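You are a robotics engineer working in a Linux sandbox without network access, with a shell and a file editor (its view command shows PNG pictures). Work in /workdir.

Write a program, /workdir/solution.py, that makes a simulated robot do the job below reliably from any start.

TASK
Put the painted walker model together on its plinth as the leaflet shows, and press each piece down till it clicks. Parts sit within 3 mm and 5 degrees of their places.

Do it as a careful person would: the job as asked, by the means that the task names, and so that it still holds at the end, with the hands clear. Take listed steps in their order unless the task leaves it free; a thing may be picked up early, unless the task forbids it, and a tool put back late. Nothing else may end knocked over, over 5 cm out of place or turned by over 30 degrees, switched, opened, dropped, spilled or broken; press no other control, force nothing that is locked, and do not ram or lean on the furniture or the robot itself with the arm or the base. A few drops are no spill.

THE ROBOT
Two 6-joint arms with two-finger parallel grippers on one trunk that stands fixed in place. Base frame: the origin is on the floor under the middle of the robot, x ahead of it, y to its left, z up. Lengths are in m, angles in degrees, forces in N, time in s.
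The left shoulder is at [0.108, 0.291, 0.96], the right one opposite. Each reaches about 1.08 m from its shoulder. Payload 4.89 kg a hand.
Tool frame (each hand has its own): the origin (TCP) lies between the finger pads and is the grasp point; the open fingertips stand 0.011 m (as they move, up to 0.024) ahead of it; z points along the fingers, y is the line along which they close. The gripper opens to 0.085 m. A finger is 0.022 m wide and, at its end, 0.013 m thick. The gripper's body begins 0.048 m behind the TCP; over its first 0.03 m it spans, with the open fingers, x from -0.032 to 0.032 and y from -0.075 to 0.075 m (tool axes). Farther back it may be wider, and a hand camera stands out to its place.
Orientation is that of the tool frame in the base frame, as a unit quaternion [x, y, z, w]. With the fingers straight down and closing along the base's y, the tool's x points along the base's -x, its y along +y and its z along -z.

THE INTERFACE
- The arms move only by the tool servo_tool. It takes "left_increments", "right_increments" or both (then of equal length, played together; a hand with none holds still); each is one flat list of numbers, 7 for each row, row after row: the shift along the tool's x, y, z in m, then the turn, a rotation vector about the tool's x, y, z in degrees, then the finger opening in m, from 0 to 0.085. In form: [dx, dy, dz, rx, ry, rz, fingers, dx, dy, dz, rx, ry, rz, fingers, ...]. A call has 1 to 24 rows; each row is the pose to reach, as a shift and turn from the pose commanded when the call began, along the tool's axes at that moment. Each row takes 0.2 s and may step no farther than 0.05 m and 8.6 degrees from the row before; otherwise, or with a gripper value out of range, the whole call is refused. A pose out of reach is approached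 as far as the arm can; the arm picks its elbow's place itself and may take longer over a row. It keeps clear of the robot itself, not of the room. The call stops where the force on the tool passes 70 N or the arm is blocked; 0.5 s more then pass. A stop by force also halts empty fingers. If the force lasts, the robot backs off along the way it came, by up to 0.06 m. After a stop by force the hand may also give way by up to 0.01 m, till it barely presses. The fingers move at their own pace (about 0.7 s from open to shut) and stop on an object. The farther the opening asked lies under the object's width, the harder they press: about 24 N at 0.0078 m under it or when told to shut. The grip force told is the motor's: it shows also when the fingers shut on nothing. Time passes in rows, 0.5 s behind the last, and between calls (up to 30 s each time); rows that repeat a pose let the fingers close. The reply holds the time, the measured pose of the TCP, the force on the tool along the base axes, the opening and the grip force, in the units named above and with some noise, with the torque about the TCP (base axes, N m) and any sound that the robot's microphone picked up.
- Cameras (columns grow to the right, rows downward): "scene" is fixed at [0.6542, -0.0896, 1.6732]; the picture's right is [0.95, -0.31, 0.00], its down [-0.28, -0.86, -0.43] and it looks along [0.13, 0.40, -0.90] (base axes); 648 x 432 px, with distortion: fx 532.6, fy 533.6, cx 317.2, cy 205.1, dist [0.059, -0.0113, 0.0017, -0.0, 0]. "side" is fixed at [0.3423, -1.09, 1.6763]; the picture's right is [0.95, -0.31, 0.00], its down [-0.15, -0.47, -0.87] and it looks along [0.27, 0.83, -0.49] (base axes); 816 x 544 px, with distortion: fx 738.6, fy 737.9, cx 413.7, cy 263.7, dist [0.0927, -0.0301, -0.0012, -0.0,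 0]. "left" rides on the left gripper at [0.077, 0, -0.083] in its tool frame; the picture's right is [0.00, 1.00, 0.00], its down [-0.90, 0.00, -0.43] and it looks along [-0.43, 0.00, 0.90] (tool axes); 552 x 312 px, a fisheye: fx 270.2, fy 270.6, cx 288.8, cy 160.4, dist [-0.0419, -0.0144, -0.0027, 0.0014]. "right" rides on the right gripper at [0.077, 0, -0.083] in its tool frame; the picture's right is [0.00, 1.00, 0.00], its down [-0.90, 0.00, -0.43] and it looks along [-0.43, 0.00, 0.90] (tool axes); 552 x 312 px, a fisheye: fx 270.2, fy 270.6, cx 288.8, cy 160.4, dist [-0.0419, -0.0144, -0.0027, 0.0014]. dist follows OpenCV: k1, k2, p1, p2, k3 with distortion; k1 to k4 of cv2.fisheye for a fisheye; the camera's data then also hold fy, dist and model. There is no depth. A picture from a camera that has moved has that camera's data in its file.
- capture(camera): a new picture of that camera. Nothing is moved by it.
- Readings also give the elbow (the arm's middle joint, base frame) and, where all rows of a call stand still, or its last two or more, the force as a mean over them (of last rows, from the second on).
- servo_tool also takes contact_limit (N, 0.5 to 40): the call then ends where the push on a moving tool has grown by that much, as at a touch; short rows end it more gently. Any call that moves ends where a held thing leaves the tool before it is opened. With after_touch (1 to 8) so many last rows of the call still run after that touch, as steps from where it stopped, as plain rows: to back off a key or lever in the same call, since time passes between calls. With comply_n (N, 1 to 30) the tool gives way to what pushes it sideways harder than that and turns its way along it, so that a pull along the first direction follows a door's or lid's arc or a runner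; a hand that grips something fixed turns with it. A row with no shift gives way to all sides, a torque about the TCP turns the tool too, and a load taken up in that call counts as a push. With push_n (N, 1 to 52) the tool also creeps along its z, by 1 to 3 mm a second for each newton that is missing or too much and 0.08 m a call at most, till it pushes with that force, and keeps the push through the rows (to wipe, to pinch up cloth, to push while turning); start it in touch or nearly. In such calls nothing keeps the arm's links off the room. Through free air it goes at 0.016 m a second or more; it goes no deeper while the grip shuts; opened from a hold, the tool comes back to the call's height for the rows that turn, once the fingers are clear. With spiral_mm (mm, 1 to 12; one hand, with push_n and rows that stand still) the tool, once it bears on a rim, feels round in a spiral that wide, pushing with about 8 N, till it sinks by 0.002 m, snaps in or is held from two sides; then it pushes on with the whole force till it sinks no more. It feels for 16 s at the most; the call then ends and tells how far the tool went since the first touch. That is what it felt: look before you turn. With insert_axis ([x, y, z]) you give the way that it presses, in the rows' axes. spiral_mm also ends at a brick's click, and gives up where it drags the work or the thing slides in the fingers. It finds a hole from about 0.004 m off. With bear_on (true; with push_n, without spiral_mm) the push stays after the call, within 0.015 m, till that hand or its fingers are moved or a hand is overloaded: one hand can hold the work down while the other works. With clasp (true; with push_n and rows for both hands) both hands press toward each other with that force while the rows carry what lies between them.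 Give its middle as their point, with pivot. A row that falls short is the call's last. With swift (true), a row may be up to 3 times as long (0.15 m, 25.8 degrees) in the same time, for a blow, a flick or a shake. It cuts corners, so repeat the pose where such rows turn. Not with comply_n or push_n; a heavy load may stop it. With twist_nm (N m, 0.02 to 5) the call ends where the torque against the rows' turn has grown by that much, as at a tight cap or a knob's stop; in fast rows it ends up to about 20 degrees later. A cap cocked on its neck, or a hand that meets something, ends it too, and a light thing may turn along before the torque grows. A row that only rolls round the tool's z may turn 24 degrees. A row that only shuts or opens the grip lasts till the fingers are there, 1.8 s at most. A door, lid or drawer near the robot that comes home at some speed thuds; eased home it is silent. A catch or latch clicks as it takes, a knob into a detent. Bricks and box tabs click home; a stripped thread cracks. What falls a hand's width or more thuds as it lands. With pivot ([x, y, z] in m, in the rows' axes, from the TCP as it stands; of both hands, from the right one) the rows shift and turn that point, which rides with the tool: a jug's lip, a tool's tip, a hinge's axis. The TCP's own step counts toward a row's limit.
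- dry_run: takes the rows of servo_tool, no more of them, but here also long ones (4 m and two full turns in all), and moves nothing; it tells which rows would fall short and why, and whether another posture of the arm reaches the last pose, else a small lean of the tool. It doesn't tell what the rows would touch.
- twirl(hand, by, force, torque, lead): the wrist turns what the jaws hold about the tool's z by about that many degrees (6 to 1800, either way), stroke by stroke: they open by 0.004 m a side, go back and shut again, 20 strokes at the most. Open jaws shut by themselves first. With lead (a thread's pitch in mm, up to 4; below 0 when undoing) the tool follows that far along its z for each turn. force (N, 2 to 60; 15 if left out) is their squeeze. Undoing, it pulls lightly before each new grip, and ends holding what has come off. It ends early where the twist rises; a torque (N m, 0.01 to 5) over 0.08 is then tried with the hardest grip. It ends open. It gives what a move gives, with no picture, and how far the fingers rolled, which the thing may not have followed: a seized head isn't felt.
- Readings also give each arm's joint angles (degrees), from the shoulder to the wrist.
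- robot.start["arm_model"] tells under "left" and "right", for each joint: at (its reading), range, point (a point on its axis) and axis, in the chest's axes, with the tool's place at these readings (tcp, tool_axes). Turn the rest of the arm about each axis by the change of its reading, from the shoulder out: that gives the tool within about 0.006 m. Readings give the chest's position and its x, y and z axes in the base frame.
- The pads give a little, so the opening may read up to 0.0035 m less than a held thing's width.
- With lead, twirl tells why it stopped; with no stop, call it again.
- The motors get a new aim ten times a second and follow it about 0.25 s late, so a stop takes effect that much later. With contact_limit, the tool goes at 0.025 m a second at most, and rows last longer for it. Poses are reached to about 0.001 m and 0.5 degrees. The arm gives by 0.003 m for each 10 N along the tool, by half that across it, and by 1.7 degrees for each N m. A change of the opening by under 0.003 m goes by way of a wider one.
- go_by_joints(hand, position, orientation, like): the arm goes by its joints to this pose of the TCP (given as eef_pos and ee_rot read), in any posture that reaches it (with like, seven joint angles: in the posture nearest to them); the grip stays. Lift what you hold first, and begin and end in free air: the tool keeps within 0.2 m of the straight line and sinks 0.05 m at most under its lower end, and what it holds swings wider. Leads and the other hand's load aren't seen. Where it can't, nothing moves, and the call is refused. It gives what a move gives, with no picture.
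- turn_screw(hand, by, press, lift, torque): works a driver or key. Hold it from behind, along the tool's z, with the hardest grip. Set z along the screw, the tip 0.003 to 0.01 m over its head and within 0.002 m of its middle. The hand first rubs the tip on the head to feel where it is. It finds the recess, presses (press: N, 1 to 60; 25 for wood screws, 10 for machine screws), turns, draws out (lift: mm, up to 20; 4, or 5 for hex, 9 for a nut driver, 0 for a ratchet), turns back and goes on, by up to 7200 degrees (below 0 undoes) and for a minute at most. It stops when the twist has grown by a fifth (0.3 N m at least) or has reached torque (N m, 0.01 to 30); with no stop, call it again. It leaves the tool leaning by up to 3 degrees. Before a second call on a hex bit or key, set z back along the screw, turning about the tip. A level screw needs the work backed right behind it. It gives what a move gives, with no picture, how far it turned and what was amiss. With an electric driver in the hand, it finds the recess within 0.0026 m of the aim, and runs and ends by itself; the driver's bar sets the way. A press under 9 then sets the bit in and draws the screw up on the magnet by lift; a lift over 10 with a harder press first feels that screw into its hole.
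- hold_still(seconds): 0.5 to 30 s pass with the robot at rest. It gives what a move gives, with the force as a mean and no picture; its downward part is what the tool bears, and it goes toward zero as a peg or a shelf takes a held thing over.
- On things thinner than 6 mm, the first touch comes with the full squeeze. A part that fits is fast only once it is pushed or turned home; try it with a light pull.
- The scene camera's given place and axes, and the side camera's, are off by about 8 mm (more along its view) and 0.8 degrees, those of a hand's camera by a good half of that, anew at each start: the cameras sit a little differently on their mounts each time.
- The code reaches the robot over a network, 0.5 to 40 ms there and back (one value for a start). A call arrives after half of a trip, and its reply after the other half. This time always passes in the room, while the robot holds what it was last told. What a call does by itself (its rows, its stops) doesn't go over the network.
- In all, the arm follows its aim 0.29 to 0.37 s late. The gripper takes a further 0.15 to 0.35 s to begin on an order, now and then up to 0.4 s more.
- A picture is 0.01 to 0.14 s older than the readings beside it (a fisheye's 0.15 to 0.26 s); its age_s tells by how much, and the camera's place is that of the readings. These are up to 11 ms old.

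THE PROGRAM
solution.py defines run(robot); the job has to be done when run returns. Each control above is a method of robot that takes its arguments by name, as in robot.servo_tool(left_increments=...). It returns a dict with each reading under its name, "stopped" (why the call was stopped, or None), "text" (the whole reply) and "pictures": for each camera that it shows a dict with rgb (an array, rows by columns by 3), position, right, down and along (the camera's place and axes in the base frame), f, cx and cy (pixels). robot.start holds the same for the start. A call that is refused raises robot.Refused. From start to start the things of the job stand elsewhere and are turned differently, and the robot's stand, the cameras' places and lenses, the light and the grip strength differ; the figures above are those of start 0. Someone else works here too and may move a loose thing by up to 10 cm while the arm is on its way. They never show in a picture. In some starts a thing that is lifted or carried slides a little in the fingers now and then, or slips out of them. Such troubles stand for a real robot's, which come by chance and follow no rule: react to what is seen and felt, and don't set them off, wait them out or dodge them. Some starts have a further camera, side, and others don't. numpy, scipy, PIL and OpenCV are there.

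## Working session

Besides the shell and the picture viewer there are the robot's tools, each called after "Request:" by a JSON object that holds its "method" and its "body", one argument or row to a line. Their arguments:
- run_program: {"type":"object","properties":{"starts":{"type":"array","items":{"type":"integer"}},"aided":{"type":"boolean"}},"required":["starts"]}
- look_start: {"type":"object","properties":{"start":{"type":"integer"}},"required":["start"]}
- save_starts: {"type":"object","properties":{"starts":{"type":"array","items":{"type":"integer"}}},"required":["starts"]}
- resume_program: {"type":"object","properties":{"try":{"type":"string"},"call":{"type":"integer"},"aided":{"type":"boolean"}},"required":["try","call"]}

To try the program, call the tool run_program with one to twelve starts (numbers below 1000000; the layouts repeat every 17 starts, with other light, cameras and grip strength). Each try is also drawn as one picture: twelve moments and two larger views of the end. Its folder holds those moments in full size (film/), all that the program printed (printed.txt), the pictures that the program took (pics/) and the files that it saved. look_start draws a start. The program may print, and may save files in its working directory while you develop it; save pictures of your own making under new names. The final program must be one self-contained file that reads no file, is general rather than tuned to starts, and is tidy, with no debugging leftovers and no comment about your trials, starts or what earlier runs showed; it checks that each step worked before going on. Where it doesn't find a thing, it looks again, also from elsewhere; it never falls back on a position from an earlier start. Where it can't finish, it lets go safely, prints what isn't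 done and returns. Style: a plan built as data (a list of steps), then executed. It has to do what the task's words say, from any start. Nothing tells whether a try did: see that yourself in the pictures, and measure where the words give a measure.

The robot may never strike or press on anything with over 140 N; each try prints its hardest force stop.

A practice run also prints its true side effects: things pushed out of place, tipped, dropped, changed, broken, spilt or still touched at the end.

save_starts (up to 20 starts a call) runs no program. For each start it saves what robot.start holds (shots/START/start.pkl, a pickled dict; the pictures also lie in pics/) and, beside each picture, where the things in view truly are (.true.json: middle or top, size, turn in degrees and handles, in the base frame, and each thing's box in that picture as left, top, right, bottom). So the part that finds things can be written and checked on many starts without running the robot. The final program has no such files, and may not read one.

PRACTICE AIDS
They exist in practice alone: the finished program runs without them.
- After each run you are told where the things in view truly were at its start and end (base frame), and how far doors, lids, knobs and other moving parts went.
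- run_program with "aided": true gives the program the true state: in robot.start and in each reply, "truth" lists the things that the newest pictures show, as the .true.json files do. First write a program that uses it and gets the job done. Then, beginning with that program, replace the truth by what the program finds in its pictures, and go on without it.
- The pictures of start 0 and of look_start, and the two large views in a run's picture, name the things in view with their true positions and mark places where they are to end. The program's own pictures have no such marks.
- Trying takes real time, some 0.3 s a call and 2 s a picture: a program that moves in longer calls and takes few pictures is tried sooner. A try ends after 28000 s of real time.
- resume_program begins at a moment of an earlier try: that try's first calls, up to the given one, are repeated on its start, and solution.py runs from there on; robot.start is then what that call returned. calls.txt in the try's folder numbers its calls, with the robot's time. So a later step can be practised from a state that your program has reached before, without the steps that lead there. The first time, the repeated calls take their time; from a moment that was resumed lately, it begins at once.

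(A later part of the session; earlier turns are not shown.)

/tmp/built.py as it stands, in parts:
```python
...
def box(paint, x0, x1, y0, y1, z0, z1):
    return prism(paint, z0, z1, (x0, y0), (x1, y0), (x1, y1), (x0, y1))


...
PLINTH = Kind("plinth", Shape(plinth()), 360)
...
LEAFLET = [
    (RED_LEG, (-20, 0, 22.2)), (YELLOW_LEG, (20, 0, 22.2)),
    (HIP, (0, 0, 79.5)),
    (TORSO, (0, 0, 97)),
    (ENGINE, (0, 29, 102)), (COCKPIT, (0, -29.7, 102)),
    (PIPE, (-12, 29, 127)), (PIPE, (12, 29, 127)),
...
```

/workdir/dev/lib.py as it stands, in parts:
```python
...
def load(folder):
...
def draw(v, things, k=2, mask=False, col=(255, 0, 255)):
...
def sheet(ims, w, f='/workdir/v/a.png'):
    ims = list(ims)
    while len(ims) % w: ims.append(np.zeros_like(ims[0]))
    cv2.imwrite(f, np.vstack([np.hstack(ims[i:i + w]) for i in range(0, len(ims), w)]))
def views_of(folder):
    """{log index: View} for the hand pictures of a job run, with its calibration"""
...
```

Request:
{"method": "run_program", "body": {
  "starts": [0,2,11,13],
  "aided": true
}}

```text
start 0: the program ran to its end; ended at 256 s after 120 calls; force stops 0; side effects: wk hips is still touched; picture: runs/011_start0/film.png
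truly, at the start (base frame, m): walker plinth middle [0.717, 0.225, 0.763], turned -89.0 degrees; red leg middle [0.669, 0.335, 0.772], turned -179.0 degrees; yellow leg middle [0.692, 0.042, 0.772], turned -37.0 degrees; hip block middle [0.968, 0.401, 0.752], turned -32.0 degrees; green torso middle [0.941, 0.23, 0.762], turned -62.0 degrees; cream cockpit middle [0.769, 0.352, 0.756], turned -165.0 degrees; black engine middle [0.88, 0.043, 0.756], turned 163.0 degrees; copper exhaust pipe middle [0.795, 0.075, 0.759], turned 160.0 degrees; copper exhaust pipe middle [0.905, 0.144, 0.759], turned -112.0 degrees; drill arm middle [0.874, 0.483, 0.769], turned 127.0 degrees; red shoulder dome middle [0.83, 0.371, 0.748], turned -166.0 degrees; claw arm middle [0.838, 0.174, 0.769], turned -31.0 degrees; yellow shoulder dome middle [0.788, 0.01, 0.748], turned 114.0 degrees; white signal pod middle [0.849, 0.293, 0.751], turned -62.0 degrees; radar dish middle [0.73, 0.446, 0.75], turned -137.0 degrees; round battlement middle [0.678, -0.04, 0.749], turned -90.0 degrees
truly, at the end (base frame, m): walker plinth middle [0.715, 0.225, 0.763], turned -90.0 degrees; red leg middle [0.713, 0.245, 0.795], turned -89.0 degrees; yellow leg middle [0.713, 0.205, 0.795], turned -90.0 degrees; hip block middle [0.45, 0.449, 1.082], turned 0.0 degrees; green torso middle [0.941, 0.23, 0.762], turned -62.0 degrees; cream cockpit middle [0.769, 0.352, 0.756], turned -165.0 degrees; black engine middle [0.88, 0.043, 0.756], turned 163.0 degrees; copper exhaust pipe middle [0.795, 0.075, 0.759], turned 160.0 degrees; copper exhaust pipe middle [0.905, 0.144, 0.759], turned -112.0 degrees; drill arm middle [0.874, 0.483, 0.769], turned 127.0 degrees; red shoulder dome middle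 [0.83, 0.371, 0.748], turned -166.0 degrees; claw arm middle [0.838, 0.174, 0.769], turned -31.0 degrees; yellow shoulder dome middle [0.788, 0.01, 0.748], turned 114.0 degrees; white signal pod middle [0.849, 0.293, 0.751], turned -62.0 degrees; radar dish middle [0.73, 0.446, 0.75], turned -137.0 degrees; cork holder middle [0.3, 0.725, 0.868], turned 0.0 degrees
Not done: no click hip block

start 2: the program ran to its end; ended at 184 s after 85 calls; force stops 0; side effects: wk red leg is still touched; picture: runs/011_start2/film.png
truly, at the start (base frame, m): walker plinth middle [0.712, 0.275, 0.763], turned -90.0 degrees; red leg middle [0.665, 0.465, 0.772], turned -21.0 degrees; yellow leg middle [0.879, 0.07, 0.772], turned 154.0 degrees; hip block middle [0.904, 0.513, 0.752], turned 24.0 degrees; green torso middle [0.835, 0.294, 0.762], turned -94.0 degrees; cream cockpit middle [0.898, 0.126, 0.756], turned 145.0 degrees; black engine middle [0.709, 0.094, 0.756], turned -116.0 degrees; copper exhaust pipe middle [0.623, 0.267, 0.759], turned 8.0 degrees; copper exhaust pipe middle [0.913, 0.203, 0.759], turned -73.0 degrees; drill arm middle [0.829, 0.417, 0.769], turned -140.0 degrees; red shoulder dome middle [0.753, 0.483, 0.748], turned -54.0 degrees; claw arm middle [0.939, 0.259, 0.769], turned 86.0 degrees; yellow shoulder dome middle [0.825, 0.163, 0.748], turned -138.0 degrees; white signal pod middle [0.776, 0.05, 0.751], turned 175.0 degrees; radar dish middle [0.718, 0.405, 0.75], turned 52.0 degrees; portcullis middle [0.735, -0.064, 0.767], turned -90.0 degrees
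truly, at the end (base frame, m): walker plinth middle [0.712, 0.275, 0.763], turned -90.0 degrees; red leg middle [0.445, 0.449, 1.081], turned -90.0 degrees; yellow leg middle [0.879, 0.07, 0.772], turned 154.0 degrees; hip block middle [0.904, 0.513, 0.752], turned 24.0 degrees; green torso middle [0.835, 0.294, 0.762], turned -94.0 degrees; cream cockpit middle [0.898, 0.126, 0.756], turned 145.0 degrees; black engine middle [0.709, 0.094, 0.756], turned -116.0 degrees; copper exhaust pipe middle [0.623, 0.267, 0.759], turned 8.0 degrees; copper exhaust pipe middle [0.913, 0.203, 0.759], turned -73.0 degrees; drill arm middle [0.829, 0.417, 0.769], turned -140.0 degrees; red shoulder dome middle [0.753, 0.483, 0.748], turned -54.0 degrees; claw arm middle [0.939, 0.259, 0.769], turned 86.0 degrees; yellow shoulder dome middle [0.825, 0.163, 0.748], turned -138.0 degrees; white signal pod middle [0.776, 0.05, 0.751], turned 175.0 degrees; radar dish middle [0.718, 0.405, 0.75], turned 52.0 degrees; spray turntable middle [0.3, 0.775, 0.843], turned 0.0 degrees
Not done: no click red leg

start 11: the program ran to its end; ended at 538 s after 282 calls; force stops 0; side effects: none; picture: runs/011_start11/film.png
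truly, at the start (base frame, m): walker plinth middle [0.713, 0.2, 0.763], turned -91.0 degrees; red leg middle [0.663, 0.426, 0.772], turned -119.0 degrees; yellow leg middle [0.74, 0.076, 0.772], turned -127.0 degrees; hip block middle [0.863, 0.309, 0.752], turned 70.0 degrees; green torso middle [0.861, 0.208, 0.762], turned -84.0 degrees; cream cockpit middle [0.808, 0.335, 0.756], turned 165.0 degrees; black engine middle [0.806, 0.409, 0.756], turned 156.0 degrees; copper exhaust pipe middle [0.866, 0.078, 0.759], turned -87.0 degrees; copper exhaust pipe middle [0.931, 0.09, 0.759], turned -162.0 degrees; drill arm middle [0.722, 0.557, 0.769], turned 179.0 degrees; red shoulder dome middle [0.917, 0.362, 0.748], turned 106.0 degrees; claw arm middle [0.816, 0.084, 0.769], turned -175.0 degrees; yellow shoulder dome middle [0.751, 0.345, 0.748], turned -53.0 degrees; white signal pod middle [0.685, 0.056, 0.751], turned 89.0 degrees; radar dish middle [0.698, 0.348, 0.75], turned -166.0 degrees; round battlement middle [0.678, -0.04, 0.749], turned -90.0 degrees
truly, at the end (base frame, m): walker plinth middle [0.705, 0.201, 0.763], turned -91.0 degrees; red leg middle [0.703, 0.221, 0.795], turned -91.0 degrees; yellow leg middle [0.702, 0.181, 0.795], turned -91.0 degrees; hip block middle [0.706, 0.2, 0.833], turned -91.0 degrees; green torso middle [0.705, 0.2, 0.861], turned -91.0 degrees; cream cockpit middle [0.675, 0.201, 0.861], turned -91.0 degrees; black engine middle [0.735, 0.2, 0.861], turned 89.0 degrees; copper exhaust pipe middle [0.735, 0.212, 0.889], turned -86.0 degrees; copper exhaust pipe middle [0.734, 0.188, 0.889], turned -59.0 degrees; drill arm middle [0.684, 0.244, 0.85], turned -91.0 degrees; red shoulder dome middle [0.706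, 0.244, 0.881], turned 16.0 degrees; claw arm middle [0.683, 0.157, 0.85], turned -91.0 degrees; yellow shoulder dome middle [0.705, 0.156, 0.881], turned -148.0 degrees; white signal pod middle [0.706, 0.2, 0.888], turned 89.0 degrees; radar dish middle [0.706, 0.2, 0.902], turned -165.0 degrees; red thumb nut middle [0.372, 0.725, 0.824], turned 0.0 degrees

start 13: the program ran to its end; ended at 652 s after 341 calls; force stops 0; side effects: none; picture: runs/011_start13/film.png
truly, at the start (base frame, m): walker plinth middle [0.769, -0.309, 0.763], turned -135.0 degrees; red leg middle [0.999, -0.157, 0.772], turned -131.0 degrees; yellow leg middle [0.783, -0.554, 0.772], turned 63.0 degrees; hip block middle [0.943, -0.122, 0.752], turned 62.0 degrees; green torso middle [0.904, -0.36, 0.762], turned 112.0 degrees; cream cockpit middle [1.077, -0.261, 0.756], turned 39.0 degrees; black engine middle [0.619, -0.354, 0.756], turned 37.0 degrees; copper exhaust pipe middle [0.796, -0.493, 0.759], turned -125.0 degrees; copper exhaust pipe middle [0.723, -0.536, 0.759], turned 154.0 degrees; drill arm middle [0.976, -0.273, 0.769], turned 76.0 degrees; red shoulder dome middle [0.866, -0.249, 0.748], turned 108.0 degrees; claw arm middle [0.889, -0.509, 0.769], turned 81.0 degrees; yellow shoulder dome middle [0.837, -0.428, 0.748], turned -47.0 degrees; white signal pod middle [0.669, -0.42, 0.751], turned 138.0 degrees; radar dish middle [0.848, -0.181, 0.75], turned 28.0 degrees; round battlement middle [0.557, -0.472, 0.749], turned -135.0 degrees
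truly, at the end (base frame, m): walker plinth middle [0.762, -0.306, 0.763], turned -135.0 degrees; red leg middle [0.775, -0.29, 0.795], turned -135.0 degrees; yellow leg middle [0.746, -0.318, 0.795], turned -134.0 degrees; hip block middle [0.763, -0.307, 0.833], turned 45.0 degrees; green torso middle [0.763, -0.306, 0.861], turned -135.0 degrees; cream cockpit middle [0.741, -0.285, 0.861], turned -135.0 degrees; black engine middle [0.783, -0.327, 0.861], turned 45.0 degrees; copper exhaust pipe middle [0.792, -0.319, 0.889], turned -110.0 degrees; copper exhaust pipe middle [0.775, -0.336, 0.889], turned -118.0 degrees; drill arm middle [0.778, -0.26, 0.85], turned -135.0 degrees; red shoulder dome middle [0.794, -0.276, 0.881], turned -85.0 degrees; claw arm middle [0.717, -0.323, 0.85], turned -135.0 degrees; yellow shoulder dome middle [0.732, -0.338, 0.881], turned 12.0 degrees; white signal pod middle [0.763, -0.307, 0.888], turned 45.0 degrees; radar dish middle [0.763, -0.307, 0.902], turned -1.0 degrees; portcullis middle [0.545, -0.565, 0.767], turned -135.0 degrees
```

View /workdir/runs/011_start11/film.png

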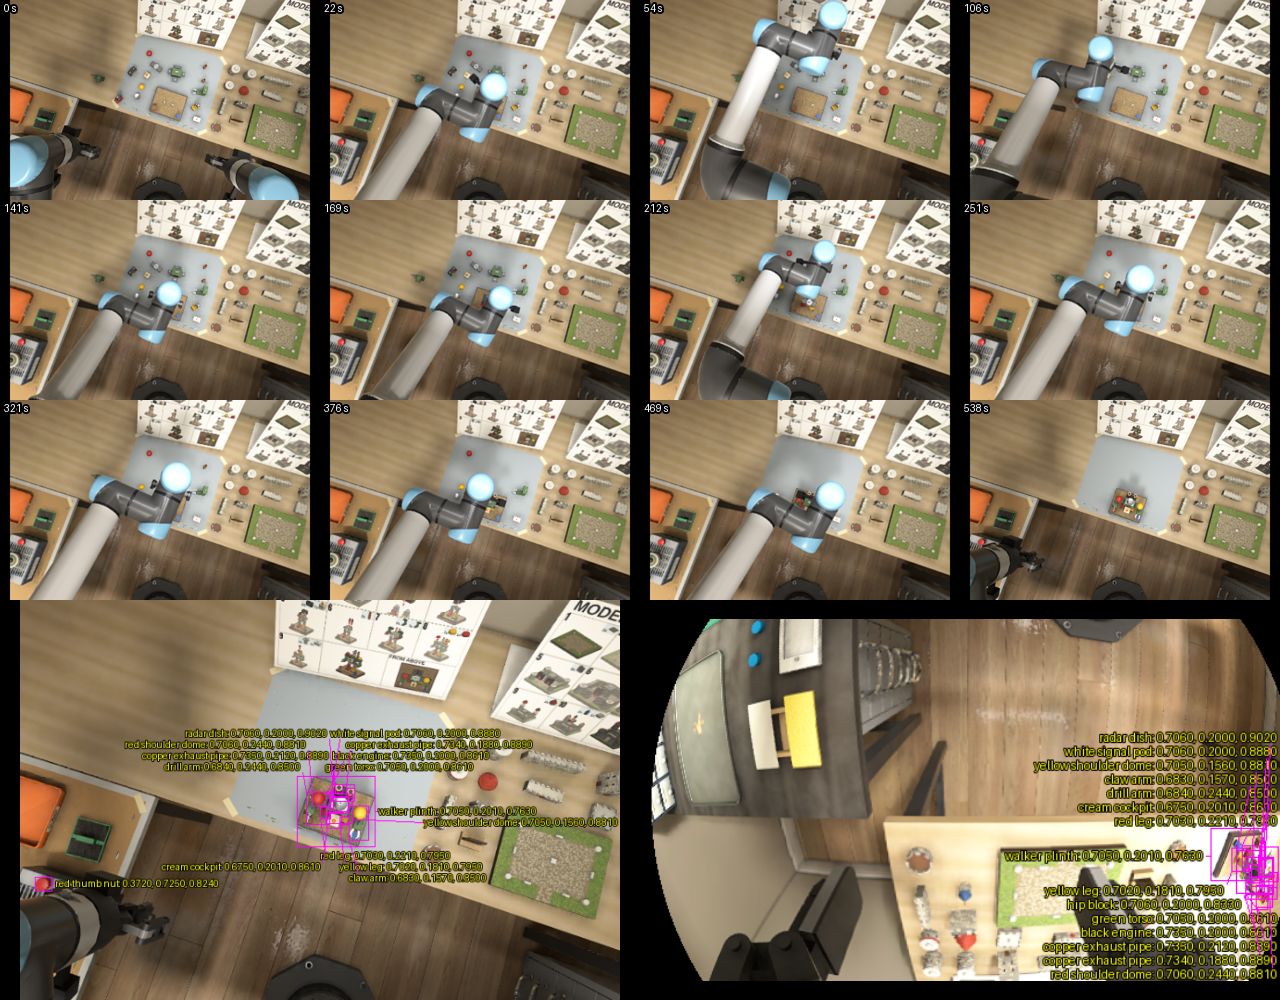

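```bash
cd /workdir/dev; python3 ev.py 011_start11 closed,touch,press,hover,fitted,inhand | cut -c1-130; python3 ev.py 011_start2 touch,press,hover,inhand,carried | cut -c1-130;  python3 ev.py 011_start0 touch,press,hover,inhand,carried 70| cut -c1-130
```

```text
44 closed w 17.9/18.0 [0.3 -0.6 -0.9 |-0.3 0.1 0.2] F(-0.5 0.4 1.0)
45 inhand [0.4 -0.4 -0.8 |-0.7 -0.1 -0.2]
47 hover hold [-0.1 0.0 0.2 |-0.0 -0.2 -0.6] plinth [-0.1 0.4 0.0 |-0.0 -0.0 0.0] r 0.46
50 touch (-0.1 -0.5 -0.3) F(0.8 -0.1 0.6) w17.9 heard: snap
55 fitted red leg [0.4 -1.0 0.1 |-0.1 -0.3 0.9] r 0.51
59 closed w 20.0/21.2 [0.1 0.1 -0.4 |0.2 0.4 -0.2] F(0.1 -0.5 0.9)
60 inhand [0.6 0.7 -0.4 |0.2 0.3 -0.6]
62 hover hold [0.2 -0.0 -0.0 |-0.0 -0.3 -0.0] plinth [-0.1 -1.3 0.0 |-0.0 -0.0 0.1] r 0.40
67 touch (-0.2 -0.1 -0.0) F(0.2 0.3 2.0) w19.2 heard: snap
72 fitted yellow leg [0.8 -0.3 0.1 |0.0 -0.2 0.3] r 0.40
76 closed w 22.2/22.0 [-0.1 -0.2 -0.2 |0.1 0.1 0.1] F(-0.3 0.7 -0.9)
77 inhand [0.2 -0.2 -0.2 |0.1 -0.3 -0.3]
80 hover hold [0.0 0.0 0.0 |-0.0 -0.0 0.1] plinth [-0.0 -0.6 0.0 |-0.0 0.0 0.1] r 0.30
85 touch (0.1 0.3 0.8) F(-0.2 1.2 -1.7) w22.2 heard: snap
90 fitted hip block [0.4 0.0 0.1 |-0.0 -0.2 -0.9] r 0.62
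95 closed w 34.0/33.9 [0.5 0.5 -0.0 |-0.1 -0.3 0.1] F(0.2 0.7 -0.2)
96 inhand [0.6 -0.2 -0.2 |-0.3 0.1 -0.4]
98 hover hold [0.0 -0.0 -0.1 |-0.1 0.2 -0.1] plinth [-0.3 -1.2 0.0 |-0.0 -0.0 -0.0] r 0.45
103 touch (0.4 0.8 1.2) F(-0.2 1.6 -2.1) w34.0 heard: snap
108 fitted torso [-0.5 -0.9 0.3 |-1.0 -0.1 0.4] r 0.68
113 closed w 42.1/42.0 [0.7 0.0 0.1 |0.3 0.0 0.2] F(1.0 0.0 -0.2)
114 inhand [1.2 -0.2 0.1 |0.3 0.1 0.2]
116 hover hold [-0.2 0.1 -0.0 |0.1 0.5 0.0] plinth [-0.8 -2.0 0.0 |-0.0 -0.0 0.4] r 0.48
120 touch (0.1 0.9 2.4) F(-0.1 -0.3 -0.7) w42.1 heard: snap
125 fitted engine [0.7 1.2 0.2 |0.5 -0.1 -0.2] r 0.84
130 closed w 25.2/25.0 [0.4 -0.1 -0.4 |-0.2 0.3 0.2] F(0.6 -0.1 1.1)
131 inhand [-0.3 -0.3 -0.4 |-0.2 0.4 -1.0]
134 hover hold [-0.5 0.1 0.2 |0.1 2.9 0.8] plinth [0.7 -1.0 0.0 |-0.0 -0.0 -0.3] r 0.42
138 touch (-0.3 0.8 2.7) F(0.6 2.4 -0.1) w25.2 heard: snap
143 fitted cockpit [-0.3 1.0 0.0 |0.6 -0.0 0.2] r 0.44
148 closed w 13.4/13.6 [0.5 -0.5 -0.5 |0.3 -0.1 0.2] F(-0.3 -0.8 -0.3)
149 inhand [0.5 -0.0 -0.5 |0.3 -0.5 -0.0]
151 hover hold [-0.0 -0.1 -0.0 |0.0 -0.1 0.0] plinth [-0.2 -1.1 0.0 |0.0 0.0 -0.2] r 0.28
154 touch (-0.1 0.4 3.8) F(-1.5 2.3 1.5) w13.4 heard: snap
159 fitted exhaust pipe [-0.3 1.1 -0.0 |0.7 -0.3 -0.1] r 0.42
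164 closed w 13.4/13.6 [-0.2 0.1 -0.3 |-0.1 -0.0 -0.6] F(0.1 0.3 -0.3)
165 inhand [-0.3 -0.2 -0.3 |-0.1 -0.2 -0.7]
168 hover hold [0.0 -0.1 0.0 |-0.0 -0.7 0.2] plinth [-0.2 0.4 0.0 |-0.0 -0.0 -0.1] r 0.27
171 touch (1.0 0.5 3.1) F(-0.4 -0.1 0.7) w13.4 heard: snap
176 fitted exhaust pipe [1.3 0.5 -0.0 |0.8 0.2 0.1] r 0.36
180 closed w 19.8/19.8 [-0.3 0.3 0.1 |-0.0 -0.1 0.4] F(0.3 0.8 0.0)
181 inhand [-0.4 -0.3 0.2 |-0.2 -0.2 0.2]
184 hover hold [-0.2 -0.1 -0.0 |-0.0 0.4 -0.3] plinth [0.2 -0.2 0.0 |0.0 -0.0 0.1] r 0.43
188 touch (0.2 0.6 2.1) F(0.4 0.0 0.5) w19.8 heard: snap
193 fitted drill arm [-1.1 0.6 0.1 |-0.0 0.1 0.9] r 0.65
198 closed w 19.8/19.8 [0.6 0.2 -0.9 |-0.2 -0.0 -0.1] F(0.5 1.2 -1.1)
199 inhand [0.8 -0.3 -0.8 |-0.1 -0.0 0.2]
202 hover hold [-0.2 -0.1 0.1 |-0.0 0.2 0.0] plinth [0.0 0.4 0.0 |-0.0 -0.0 -0.1] r 0.47
207 touch (0.6 0.3 1.7) F(-0.7 1.7 0.2) w19.8 heard: snap
212 fitted claw arm [-0.3 0.4 0.2 |0.2 -0.0 0.1] r 0.63
217 closed w 27.8/27.5 [-0.4 -0.3 0.1 |-0.0 0.0 0.1] F(0.5 0.3 -0.9)
218 inhand [-0.2 -0.2 0.1 |0.0 0.0 0.3]
221 hover hold [0.3 0.0 0.0 |-0.0 -0.4 -0.0] plinth [0.1 -0.6 0.0 |0.0 0.0 -0.4] r 0.37
225 touch (-0.2 0.6 2.8) F(-0.6 0.4 1.7) w27.8 heard: snap
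230 fitted red dome [-0.8 1.2 0.1 |0.0 0.1 -0.0] r 0.65
235 closed w 27.0/27.5 [-0.6 0.3 0.4 |0.0 -0.2 0.1] F(0.2 0.2 0.2)
236 inhand [-0.3 -0.1 0.4 |0.0 -0.2 0.1]
239 hover hold [0.4 0.0 0.0 |0.1 -0.6 0.0] plinth [0.1 -0.1 0.0 |0.0 0.0 0.2] r 0.32
244 touch (0.2 0.4 3.0) F(0.9 3.2 1.1) w27.0 heard: snap
249 fitted yellow dome [0.0 1.8 0.1 |0.0 0.1 0.1] r 0.62
254 closed w 33.8/33.9 [-0.5 0.1 -0.1 |0.5 0.1 -0.4] F(-0.1 -0.5 0.4)
255 inhand [-0.3 -0.1 -0.2 |0.5 -0.2 -0.7]
257 hover hold [0.1 0.1 -0.1 |0.2 -0.2 0.2] plinth [0.4 -1.1 0.0 |-0.0 -0.0 -0.3] r 0.44
259 touch (-0.6 0.7 2.3) F(-1.0 2.5 0.8) w33.8 heard: snap
264 fitted signal pod [-0.2 1.8 0.1 |-0.2 -0.1 -0.1] r 0.66
268 closed w 27.7/27.8 [0.2 -0.4 -0.8 |0.0 0.1 0.1] F(-1.5 0.1 3.0)
269 inhand [-0.1 -0.3 -0.8 |-0.1 0.3 0.6]
271 hover hold [-0.3 0.1 0.0 |0.0 0.7 0.2] plinth [0.1 -0.3 0.0 |-0.0 -0.0 -0.0] r 0.36
276 touch (-0.3 1.0 3.3) F(-0.2 0.8 0.8) w27.7 heard: snap
281 fitted radar dish [0.1 2.9 0.1 |0.5 0.1 0.1] r 0.63
42 inhand [0.1 -0.4 -0.2 |-0.3 0.1 -0.3]
43 carried stopped=None width=18.00 tool=(707.6 294.2 842.6) sounds=
44 hover hold [-0.2 0.0 0.1 |0.2 0.1 0.2] plinth [-0.3 -0.4 0.0 |0.0 -0.0 0.0] r 0.35
49 touch (0.5 -0.1 6.9) F(-0.5 1.3 1.0) w18.0 
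51 touch (-0.2 0.6 7.2) F(0.3 0.4 1.3) w18.0 
56 touch (0.2 -0.5 6.7) F(0.9 0.3 1.9) w18.0 
61 touch (0.1 1.1 6.8) F(0.2 -1.1 1.6) w18.0 
66 touch (-1.1 0.4 7.1) F(-0.3 0.3 1.0) w18.0 
68 touch (0.6 -0.8 7.0) F(-0.5 0.4 1.0) w18.0 
73 touch (-1.2 -0.8 6.9) F(0.0 0.1 0.8) w18.0 
78 touch (0.8 1.3 7.0) F(0.5 -0.5 0.5) w18.0 
82 touch (1.3 -1.3 6.7) F(-0.1 0.2 -0.3) w18.0 
84 touch (-1.3 1.2 6.9) F(0.5 0.3 1.5) w18.0 
71 touch (0.2 0.6 0.1) F(0.9 0.6 -0.4) w19.7 heard: snap
81 inhand [-0.2 -0.1 0.1 |-0.1 0.3 0.1]
82 carried stopped=None width=21.90 tool=(716.9 223.8 874.9) sounds=heard: snap
83 hover hold [-0.0 -0.2 -0.1 |0.7 2.5 0.8] plinth [-0.0 -0.7 0.0 |-0.0 0.0 -0.2] r 0.24
88 touch (-0.2 -0.6 5.5) F(-0.3 -0.6 0.8) w21.9 
90 touch (-0.3 0.2 5.5) F(-0.5 -1.3 1.8) w21.9 
94 touch (-1.5 0.3 5.6) F(0.6 0.8 1.9) w21.9 
97 touch (1.1 -0.2 5.6) F(-0.1 -1.1 2.1) w21.9 
100 touch (0.3 1.5 5.5) F(0.2 -0.2 0.9) w21.9 
105 touch (-0.2 -1.1 5.5) F(1.0 -0.1 0.9) w21.9 
109 touch (-1.3 1.5 5.7) F(-0.1 -0.8 1.4) w21.9 
111 touch (0.8 -1.2 5.6) F(0.3 2.6 0.4) w21.9 
114 touch (-1.3 -0.5 5.6) F(0.2 -1.3 0.7) w21.9 
119 touch (1.0 1.0 5.4) F(1.1 -1.2 1.6) w21.9 
```

```bash
cd /workdir/dev; cat > hov.py <<'E'
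from lib import *
KINDS={k.name:k for k,_ in LEAFLET}
def crop(v,things,k=3,box=(170,90,400,312)):
    im=draw(v,things,k);return im[box[1]*k:box[3]*k,box[0]*k:box[2]*k]
if __name__=='__main__':
    ims=[]
    for a in sys.argv[1:]:
        run,at=a.split(':');at=int(at)
        log,E,get=views_of('/workdir/runs/'+run);name=None
        for w,i,d in E:
            if w=='pregrasp': name=d['name']
            if w=='inhand': first=(i,d)
            if w=='hover' and i>=at:
                for j,e in(first,(i,d)):
                    v=get(j);ims.append(crop(v,[(KINDS[name].shape,v.tool@e['hold'])]+([(PLINTH.shape,d['plinth'])] if j==i else []),2,(130,30,440,312)))
                break
    sheet(ims,2 if len(ims)<6 else 4)
E
python3 hov.py 011_start2:44 011_start0:83; python3 - <<'E'
import sys; sys.path.insert(0,'/workdir/dev')
from lib import *
for run,rng,name in(('011_start2',range(40,50),'red leg'),('011_start0',range(79,89),'hip block')):
    log=load('/workdir/runs/'+run)
    for i in rng:
        n,kw,o=log[i];t=[t for t in o.get('truth',[]) if t['name']==name]
        print(i,n[:3],o.get('left_eef_pos'),o.get('left_ee_rot'),o.get('left_grip_width'),len(kw.get('left_increments',[]))//7,[(x['centre'],x['yaw'],x['tilt']) for x in t])
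E
```

```text
40 ser [0.6659, 0.4677, 0.7921] [-0.57, 0.822, 0.002, 0.0] 0.0363 15 [([0.665, 0.465, 0.772], -21.0, 0)]
41 ser [0.6659, 0.4677, 0.7922] [-0.57, 0.822, 0.002, 0.0] 0.018 5 [([0.665, 0.465, 0.773], -21.0, 0)]
42 cap None None None 0 [([0.665, 0.465, 0.773], -21.0, 0)]
43 ser [0.7076, 0.2942, 0.8426] [-0.003, 1.0, 0.0, 0.001] 0.018 20 [([0.704, 0.294, 0.823], -90.0, 0)]
44 cap None None None 0 [([0.704, 0.294, 0.823], -90.0, 0)]
45 ser [0.7089, 0.2957, 0.8229] [0.0, 1.0, 0.004, -0.003] 0.018 5 [([0.705, 0.296, 0.803], -90.0, 1)]
46 ser [0.7077, 0.2943, 0.8227] [0.0, 1.0, 0.004, -0.003] 0.018 2 [([0.704, 0.295, 0.803], -90.0, 1)]
47 ser [0.7076, 0.2957, 0.8236] [0.001, 1.0, -0.002, -0.003] 0.018 2 [([0.704, 0.296, 0.804], -90.0, 0)]
48 ser [0.7087, 0.295, 0.8236] [-0.003, 1.0, -0.001, 0.0] 0.018 2 [([0.705, 0.295, 0.804], -90.0, 0)]
49 ser [0.7078, 0.2944, 0.8211] [-0.003, 1.0, -0.001, 0.0] 0.018 13 [([0.705, 0.295, 0.801], -90.0, 0)]
79 ser [0.9684, 0.402, 0.767] [0.269, 0.963, 0.001, -0.003] 0.0396 14 [([0.968, 0.401, 0.752], -32.0, 0)]
80 ser [0.9684, 0.402, 0.767] [0.269, 0.963, 0.001, -0.003] 0.0219 5 [([0.969, 0.402, 0.753], -31.0, 0)]
81 cap None None None 0 [([0.969, 0.402, 0.753], -31.0, 0)]
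82 ser [0.7169, 0.2238, 0.8749] [0.7, 0.714, 0.002, -0.001] 0.0219 20 [([0.717, 0.224, 0.857], -89.0, 0)]
83 cap None None None 0 [([0.717, 0.224, 0.857], -89.0, 0)]
84 ser [0.7161, 0.225, 0.8575] [0.703, 0.711, 0.015, -0.016] 0.0219 5 [([0.716, 0.225, 0.839], -89.0, 2)]
85 ser [0.7153, 0.2243, 0.8527] [0.705, 0.709, 0.015, -0.024] 0.0219 2 [([0.715, 0.225, 0.835], -90.0, 3)]
86 ser [0.7146, 0.2258, 0.8543] [0.705, 0.709, 0.01, -0.022] 0.0219 2 [([0.714, 0.226, 0.836], -90.0, 3)]
87 ser [0.7152, 0.2255, 0.8565] [0.706, 0.708, 0.014, -0.024] 0.0219 2 [([0.715, 0.226, 0.838], -90.0, 3)]
88 ser [0.715, 0.2251, 0.852] [0.703, 0.711, 0.015, -0.021] 0.0219 13 [([0.715, 0.226, 0.834], -89.0, 3)]
```

View /workdir/v/a.png

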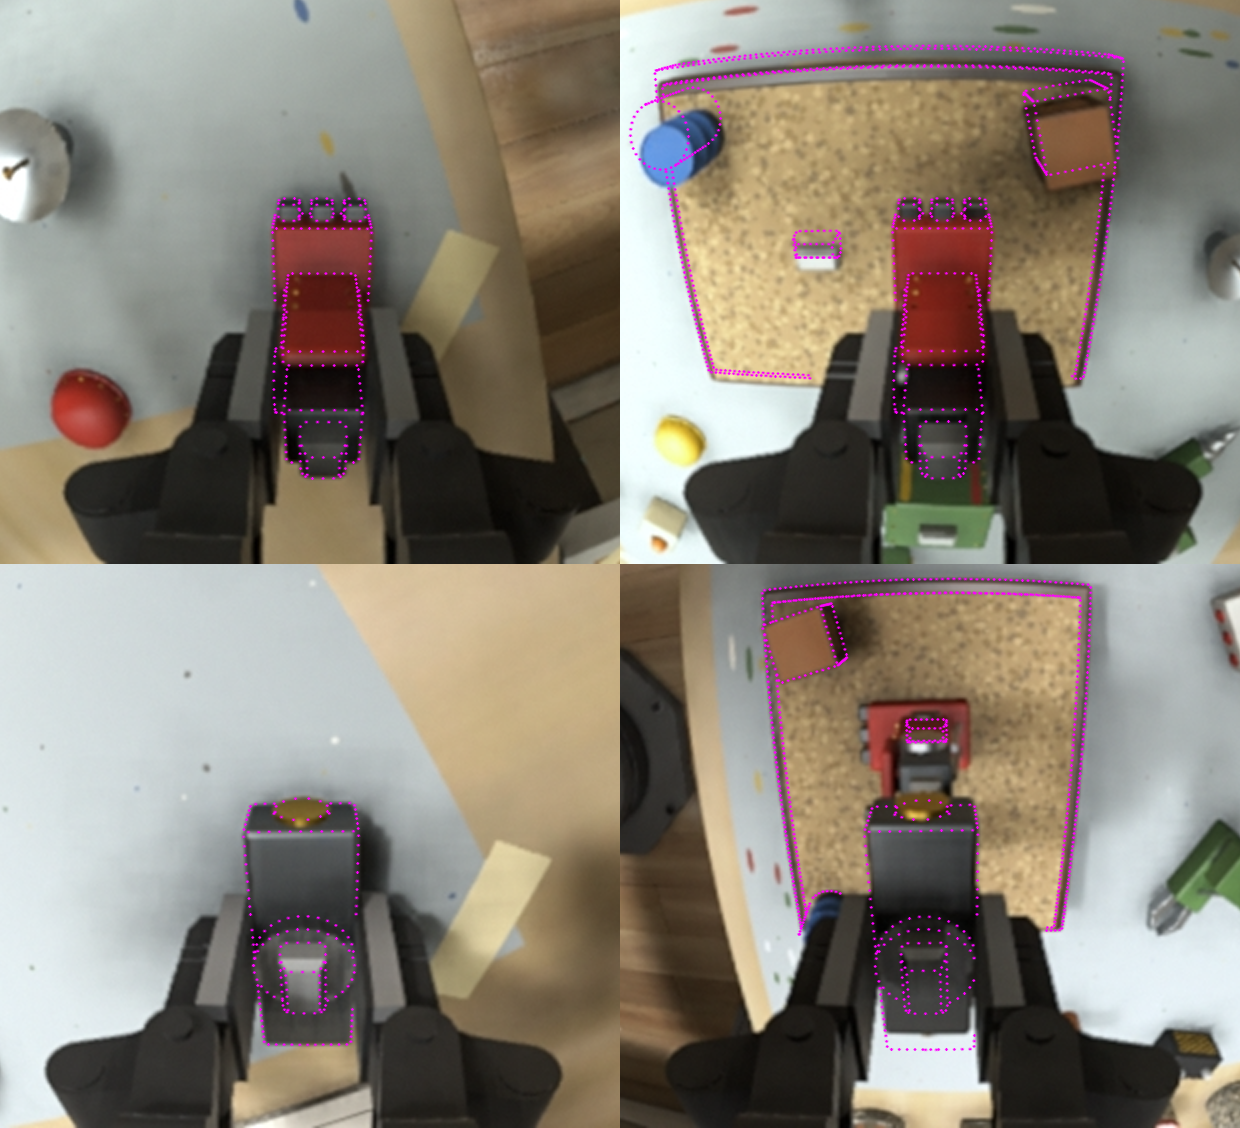

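```bash
cd /workdir && ls src dev runs && wc -l src/* && cat src/10_math.py src/20_shape.py
```

```text
dev:
base.py
build.py
calib.py
cam.py
crops.py
ev.py
find.pkl
fitm.py
fitted.json
fix11.npy
fix16.npy
geo.py
hov.py
leaf.py
leaflets.pkl
lib.py
models.py
rec_tail.py
survey_fit.pkl
t_find.py
t_fit.py
t_plan.py
t_plinth.py

runs:
002_start8
003_start0
004_start11
004_start16
005_start11
005_start16
006_start11
007_start11
008_start0
008_start1
008_start10
008_start11
008_start2
008_start3
008_start4
008_start5
008_start6
008_start7
008_start8
008_start9
009_start12
009_start13
009_start14
009_start15
009_start16
010_start0
010_start11
010_start13
010_start2
011_start0
011_start11
011_start13
011_start2

src:
10_math.py
20_shape.py
30_parts.py
35_kit.py
40_hand.py
50_view.py
60_find.py
70_arm.py
80_room.py
90_job.py
   57 src/10_math.py
  137 src/20_shape.py
   82 src/30_parts.py
   56 src/35_kit.py
   33 src/40_hand.py
  221 src/50_view.py
  203 src/60_find.py
  112 src/70_arm.py
  165 src/80_room.py
  279 src/90_job.py
 1345 total
import itertools
from dataclasses import dataclass, field
from functools import cache, cached_property

import cv2
import numpy as np
from scipy.optimize import least_squares
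from scipy.spatial import ConvexHull, cKDTree
from scipy.spatial.transform import Rotation

X, Y, Z = np.eye(3)
inv = np.linalg.inv
norm = np.linalg.norm


# --------------------------------------------------------------------------------------
# Poses: 4 x 4 matrices, lengths in mm, angles in degrees
# --------------------------------------------------------------------------------------

def unit(v):
    return v / (norm(v, axis=-1, keepdims=True) + 1e-12)


def pose(position=(0, 0, 0), rotation=np.eye(3)):
    T = np.eye(4)
    T[:3, :3], T[:3, 3] = rotation, position
    return T


def turn(rotvec):
    return pose(rotation=cv2.Rodrigues(np.radians(np.asarray(rotvec, float)))[0])


def twist(six):
    """The pose given by a shift and a rotation vector."""
    return pose(six[:3]) @ turn(six[3:6])


def untwist(T):
    return np.r_[T[:3, 3], Rotation.from_matrix(T[:3, :3]).as_rotvec(degrees=True)]


def apply(T, points):
    return np.asarray(points) @ T[:3, :3].T + T[:3, 3]


def bearing(v):
    return np.degrees(np.arctan2(v[1], v[0]))


def angle(a, b):
    return np.degrees(np.arccos(np.clip(unit(a) @ unit(b), -1, 1)))


def lattice(*axes):
    return np.stack(np.meshgrid(*axes, indexing="ij"), -1).astype(float)


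# --------------------------------------------------------------------------------------
# Solids: a paint and a stack of rings of corners, convex as a whole
# --------------------------------------------------------------------------------------

def prism(paint, z0, z1, *corners):
    return paint, np.array([[(x, y, z) for x, y in corners] for z in (z0, z1)], float)


def box(paint, x0, x1, y0, y1, z0, z1):
    return prism(paint, z0, z1, (x0, y0), (x1, y0), (x1, y1), (x0, y1))


def block(paint, x, y, half_x, half_y, z0, z1):
    return box(paint, x - half_x, x + half_x, y - half_y, y + half_y, z0, z1)


def lathe(paint, x, y, *profile, sides=16):
    """A round solid about an upright axis; the profile lists (height, radius)."""
    a = np.arange(sides) * 2 * np.pi / sides
    ring = np.c_[np.cos(a), np.sin(a), 0 * a] * 2 / (1 + np.cos(np.pi / sides))
    return paint, np.array([ring * r + (x, y, z) for z, r in profile])


def rod(paint, start, end, radius, end_radius=None, sides=12):
    way = np.subtract(end, start)
    w = unit(way)
    u = unit(np.cross(w, Z if abs(w[2]) < 0.9 else X))
    rings = lathe(paint, 0, 0, (0, radius), (norm(way), end_radius or radius), sides=sides)[1]
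    return paint, rings @ [u, np.cross(w, u), w] + start


def tab(x, y, z, half_x, half_y):
    """A square stud with a chamfered top."""
    foot = block("stud", x, y, half_x, half_y, z, z + STUD - 2.5)[1]
    top = block("stud", x, y, half_x - 1.2, half_y - 1.2, z, z + STUD)[1][1:]
    return "stud", np.concatenate([foot, top])


def pin(x, y, z, radius):
    """A round stud with a chamfered top."""
    return lathe("stud", x, y, (z, radius), (z + STUD - 2.5, radius), (z + STUD, radius - 1), sides=10)


def moved(T, solid):
    return solid[0], apply(T, solid[1])


class Shape:
    """A rigid body made of convex solids, with its faces and points along its edges."""

    def __init__(self, solids):
        self.solids = solids
        normals, offsets, paints, edges, self.faces = [], [], [], [], []
        for paint, rings in solids:
            levels, sides, _ = rings.shape
            ahead = np.roll(rings, -1, 1)
            walls = np.cross(ahead[1:] - rings[:-1], rings[1:] - ahead[:-1]).reshape(-1, 3)
            caps = np.cross(rings[[0, -1]], ahead[[0, -1]]).sum(1)
            on_face = np.r_[rings[[0, -1], 0], rings[:-1].reshape(-1, 3)]
            n = unit(np.r_[caps, walls])
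            n *= np.sign(((on_face - rings.mean((0, 1))) * n).sum(1))[:, None]
            first = len(normals)
            face = first + np.r_[np.zeros(sides), 2 + np.arange(len(walls)), np.ones(sides)]
            face = face.astype(int).reshape(levels + 1, sides)
            for level, i in itertools.product(range(levels), range(sides)):
                edges.append((rings[level, i], ahead[level, i], face[level, i], face[level + 1, i]))
                if level < levels - 1:
                    edges.append((rings[level, i], rings[level + 1, i], face[level + 1, i - 1], face[level + 1, i]))
            self.faces.append(slice(first, first + len(n)))
            normals += list(n)
            offsets += list((n * on_face).sum(1))
            paints += [paint] * len(n)
        self.normals, self.offsets, self.paints = np.array(normals), np.array(offsets), np.array(paints + [""])
        self.corners = np.concatenate([rings.reshape(-1, 3) for _, rings in solids])
        self.middle = (self.corners.min(0) + self.corners.max(0)) / 2
        self.radius = norm(self.corners - self.middle, axis=1).max()

        start, end, left, right = map(np.array, zip(*edges))
        length = norm(end - start, axis=1)
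        count = np.maximum(1, np.round(length / 2)).astype(int)
        edge = np.repeat(np.arange(len(count)), count)
        share = np.concatenate([(np.arange(c) + 0.5) / c for c in count])
        self.edge_points = start[edge] + (end - start)[edge] * share[:, None]
        self.edge_ways = unit(end - start)[edge]
        self.edge_lengths = (length / count)[edge]
        self.edge_normals = self.normals[left[edge]], self.normals[right[edge]]

    def cast(self, origin, ways):
        """Distance to, and number of, the first face that each ray meets (inf and -1 for none)."""
        slope = (self.normals @ ways.T).astype(np.float32)
        slope[slope == 0] = 1e-9
        far = (self.offsets - self.normals @ origin).astype(np.float32)[:, None] / slope
        entry, leave = np.where(slope < 0, far, -np.inf), np.where(slope > 0, far, np.inf)
        distance, face = np.full(len(ways), np.inf), np.full(len(ways), -1)
        for own in self.faces:
            enter = entry[own].max(0)
            hit = np.flatnonzero((enter > 0) & (enter < np.minimum(leave[own].min(0), distance)))
            distance[hit], face[hit] = enter[hit], own.start + entry[own, hit].argmax(0)
        return distance, face

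    def clearance(self, points):
        """How far each point lies outside the shape (at the least); below 0 inside it."""
        beyond = self.normals @ points.T - self.offsets[:, None]
        return np.min([beyond[own].max(0) for own in self.faces], 0)

    def outline(self, eye):
        """The edges that show from a place: points, their directions, and weights."""
        rays = self.edge_points - eye
        left, right = self.edge_normals
        front_left, front_right = (left * rays).sum(1) < 0, (right * rays).sum(1) < 0
        i = np.flatnonzero((front_left != front_right) | (front_left & ((left * right).sum(1) < 0.6)))
        i = i[self.cast(eye, unit(rays[i]))[0] > norm(rays[i], axis=1) - 0.4]
        across = np.cross(unit(rays[i]), self.edge_ways[i])
        a, b = np.split(self.cast(eye, unit(np.r_[rays[i] + 0.6 * unit(across), rays[i] - 0.6 * unit(across)]))[1], 2)
        one_paint = self.paints[a] == self.paints[b]
        shows = ~one_paint | ((a >= 0) & ((self.normals[a] * self.normals[b]).sum(1) < 0.6))
        weights = norm(across, axis=1) * self.edge_lengths[i] * np.where(one_paint, 0.2, 0.5)
        return self.edge_points[i][shows], self.edge_ways[i][shows], weights[shows]

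    def skin(self, eye, pitch):
        """Points spread over what shows from a place, with their face numbers."""
        w = unit(self.middle - eye)
        u = unit(np.cross(w, X if abs(w[0]) < 0.7 else Y))
        span = np.arange(-self.radius, self.radius, pitch)
        ways = unit(self.middle - eye + lattice(span, span).reshape(-1, 2) @ [u, np.cross(w, u)])
        distance, face = self.cast(eye, ways)
        return eye + ways[face >= 0] * distance[face >= 0, None], face[face >= 0]

    @cached_property
    def cloud(self):
        """Points about 3 mm apart all over the surface."""
        eyes = self.middle + 2000 * unit(lattice(*[(-1, 1)] * 3).reshape(-1, 3))
        points = np.concatenate([self.edge_points] + [self.skin(eye, 3)[0] for eye in eyes])
        points = points[self.clearance(points) > -0.5]
        return points[np.unique(np.round(points / 3), axis=0, return_index=True)[1]]
```

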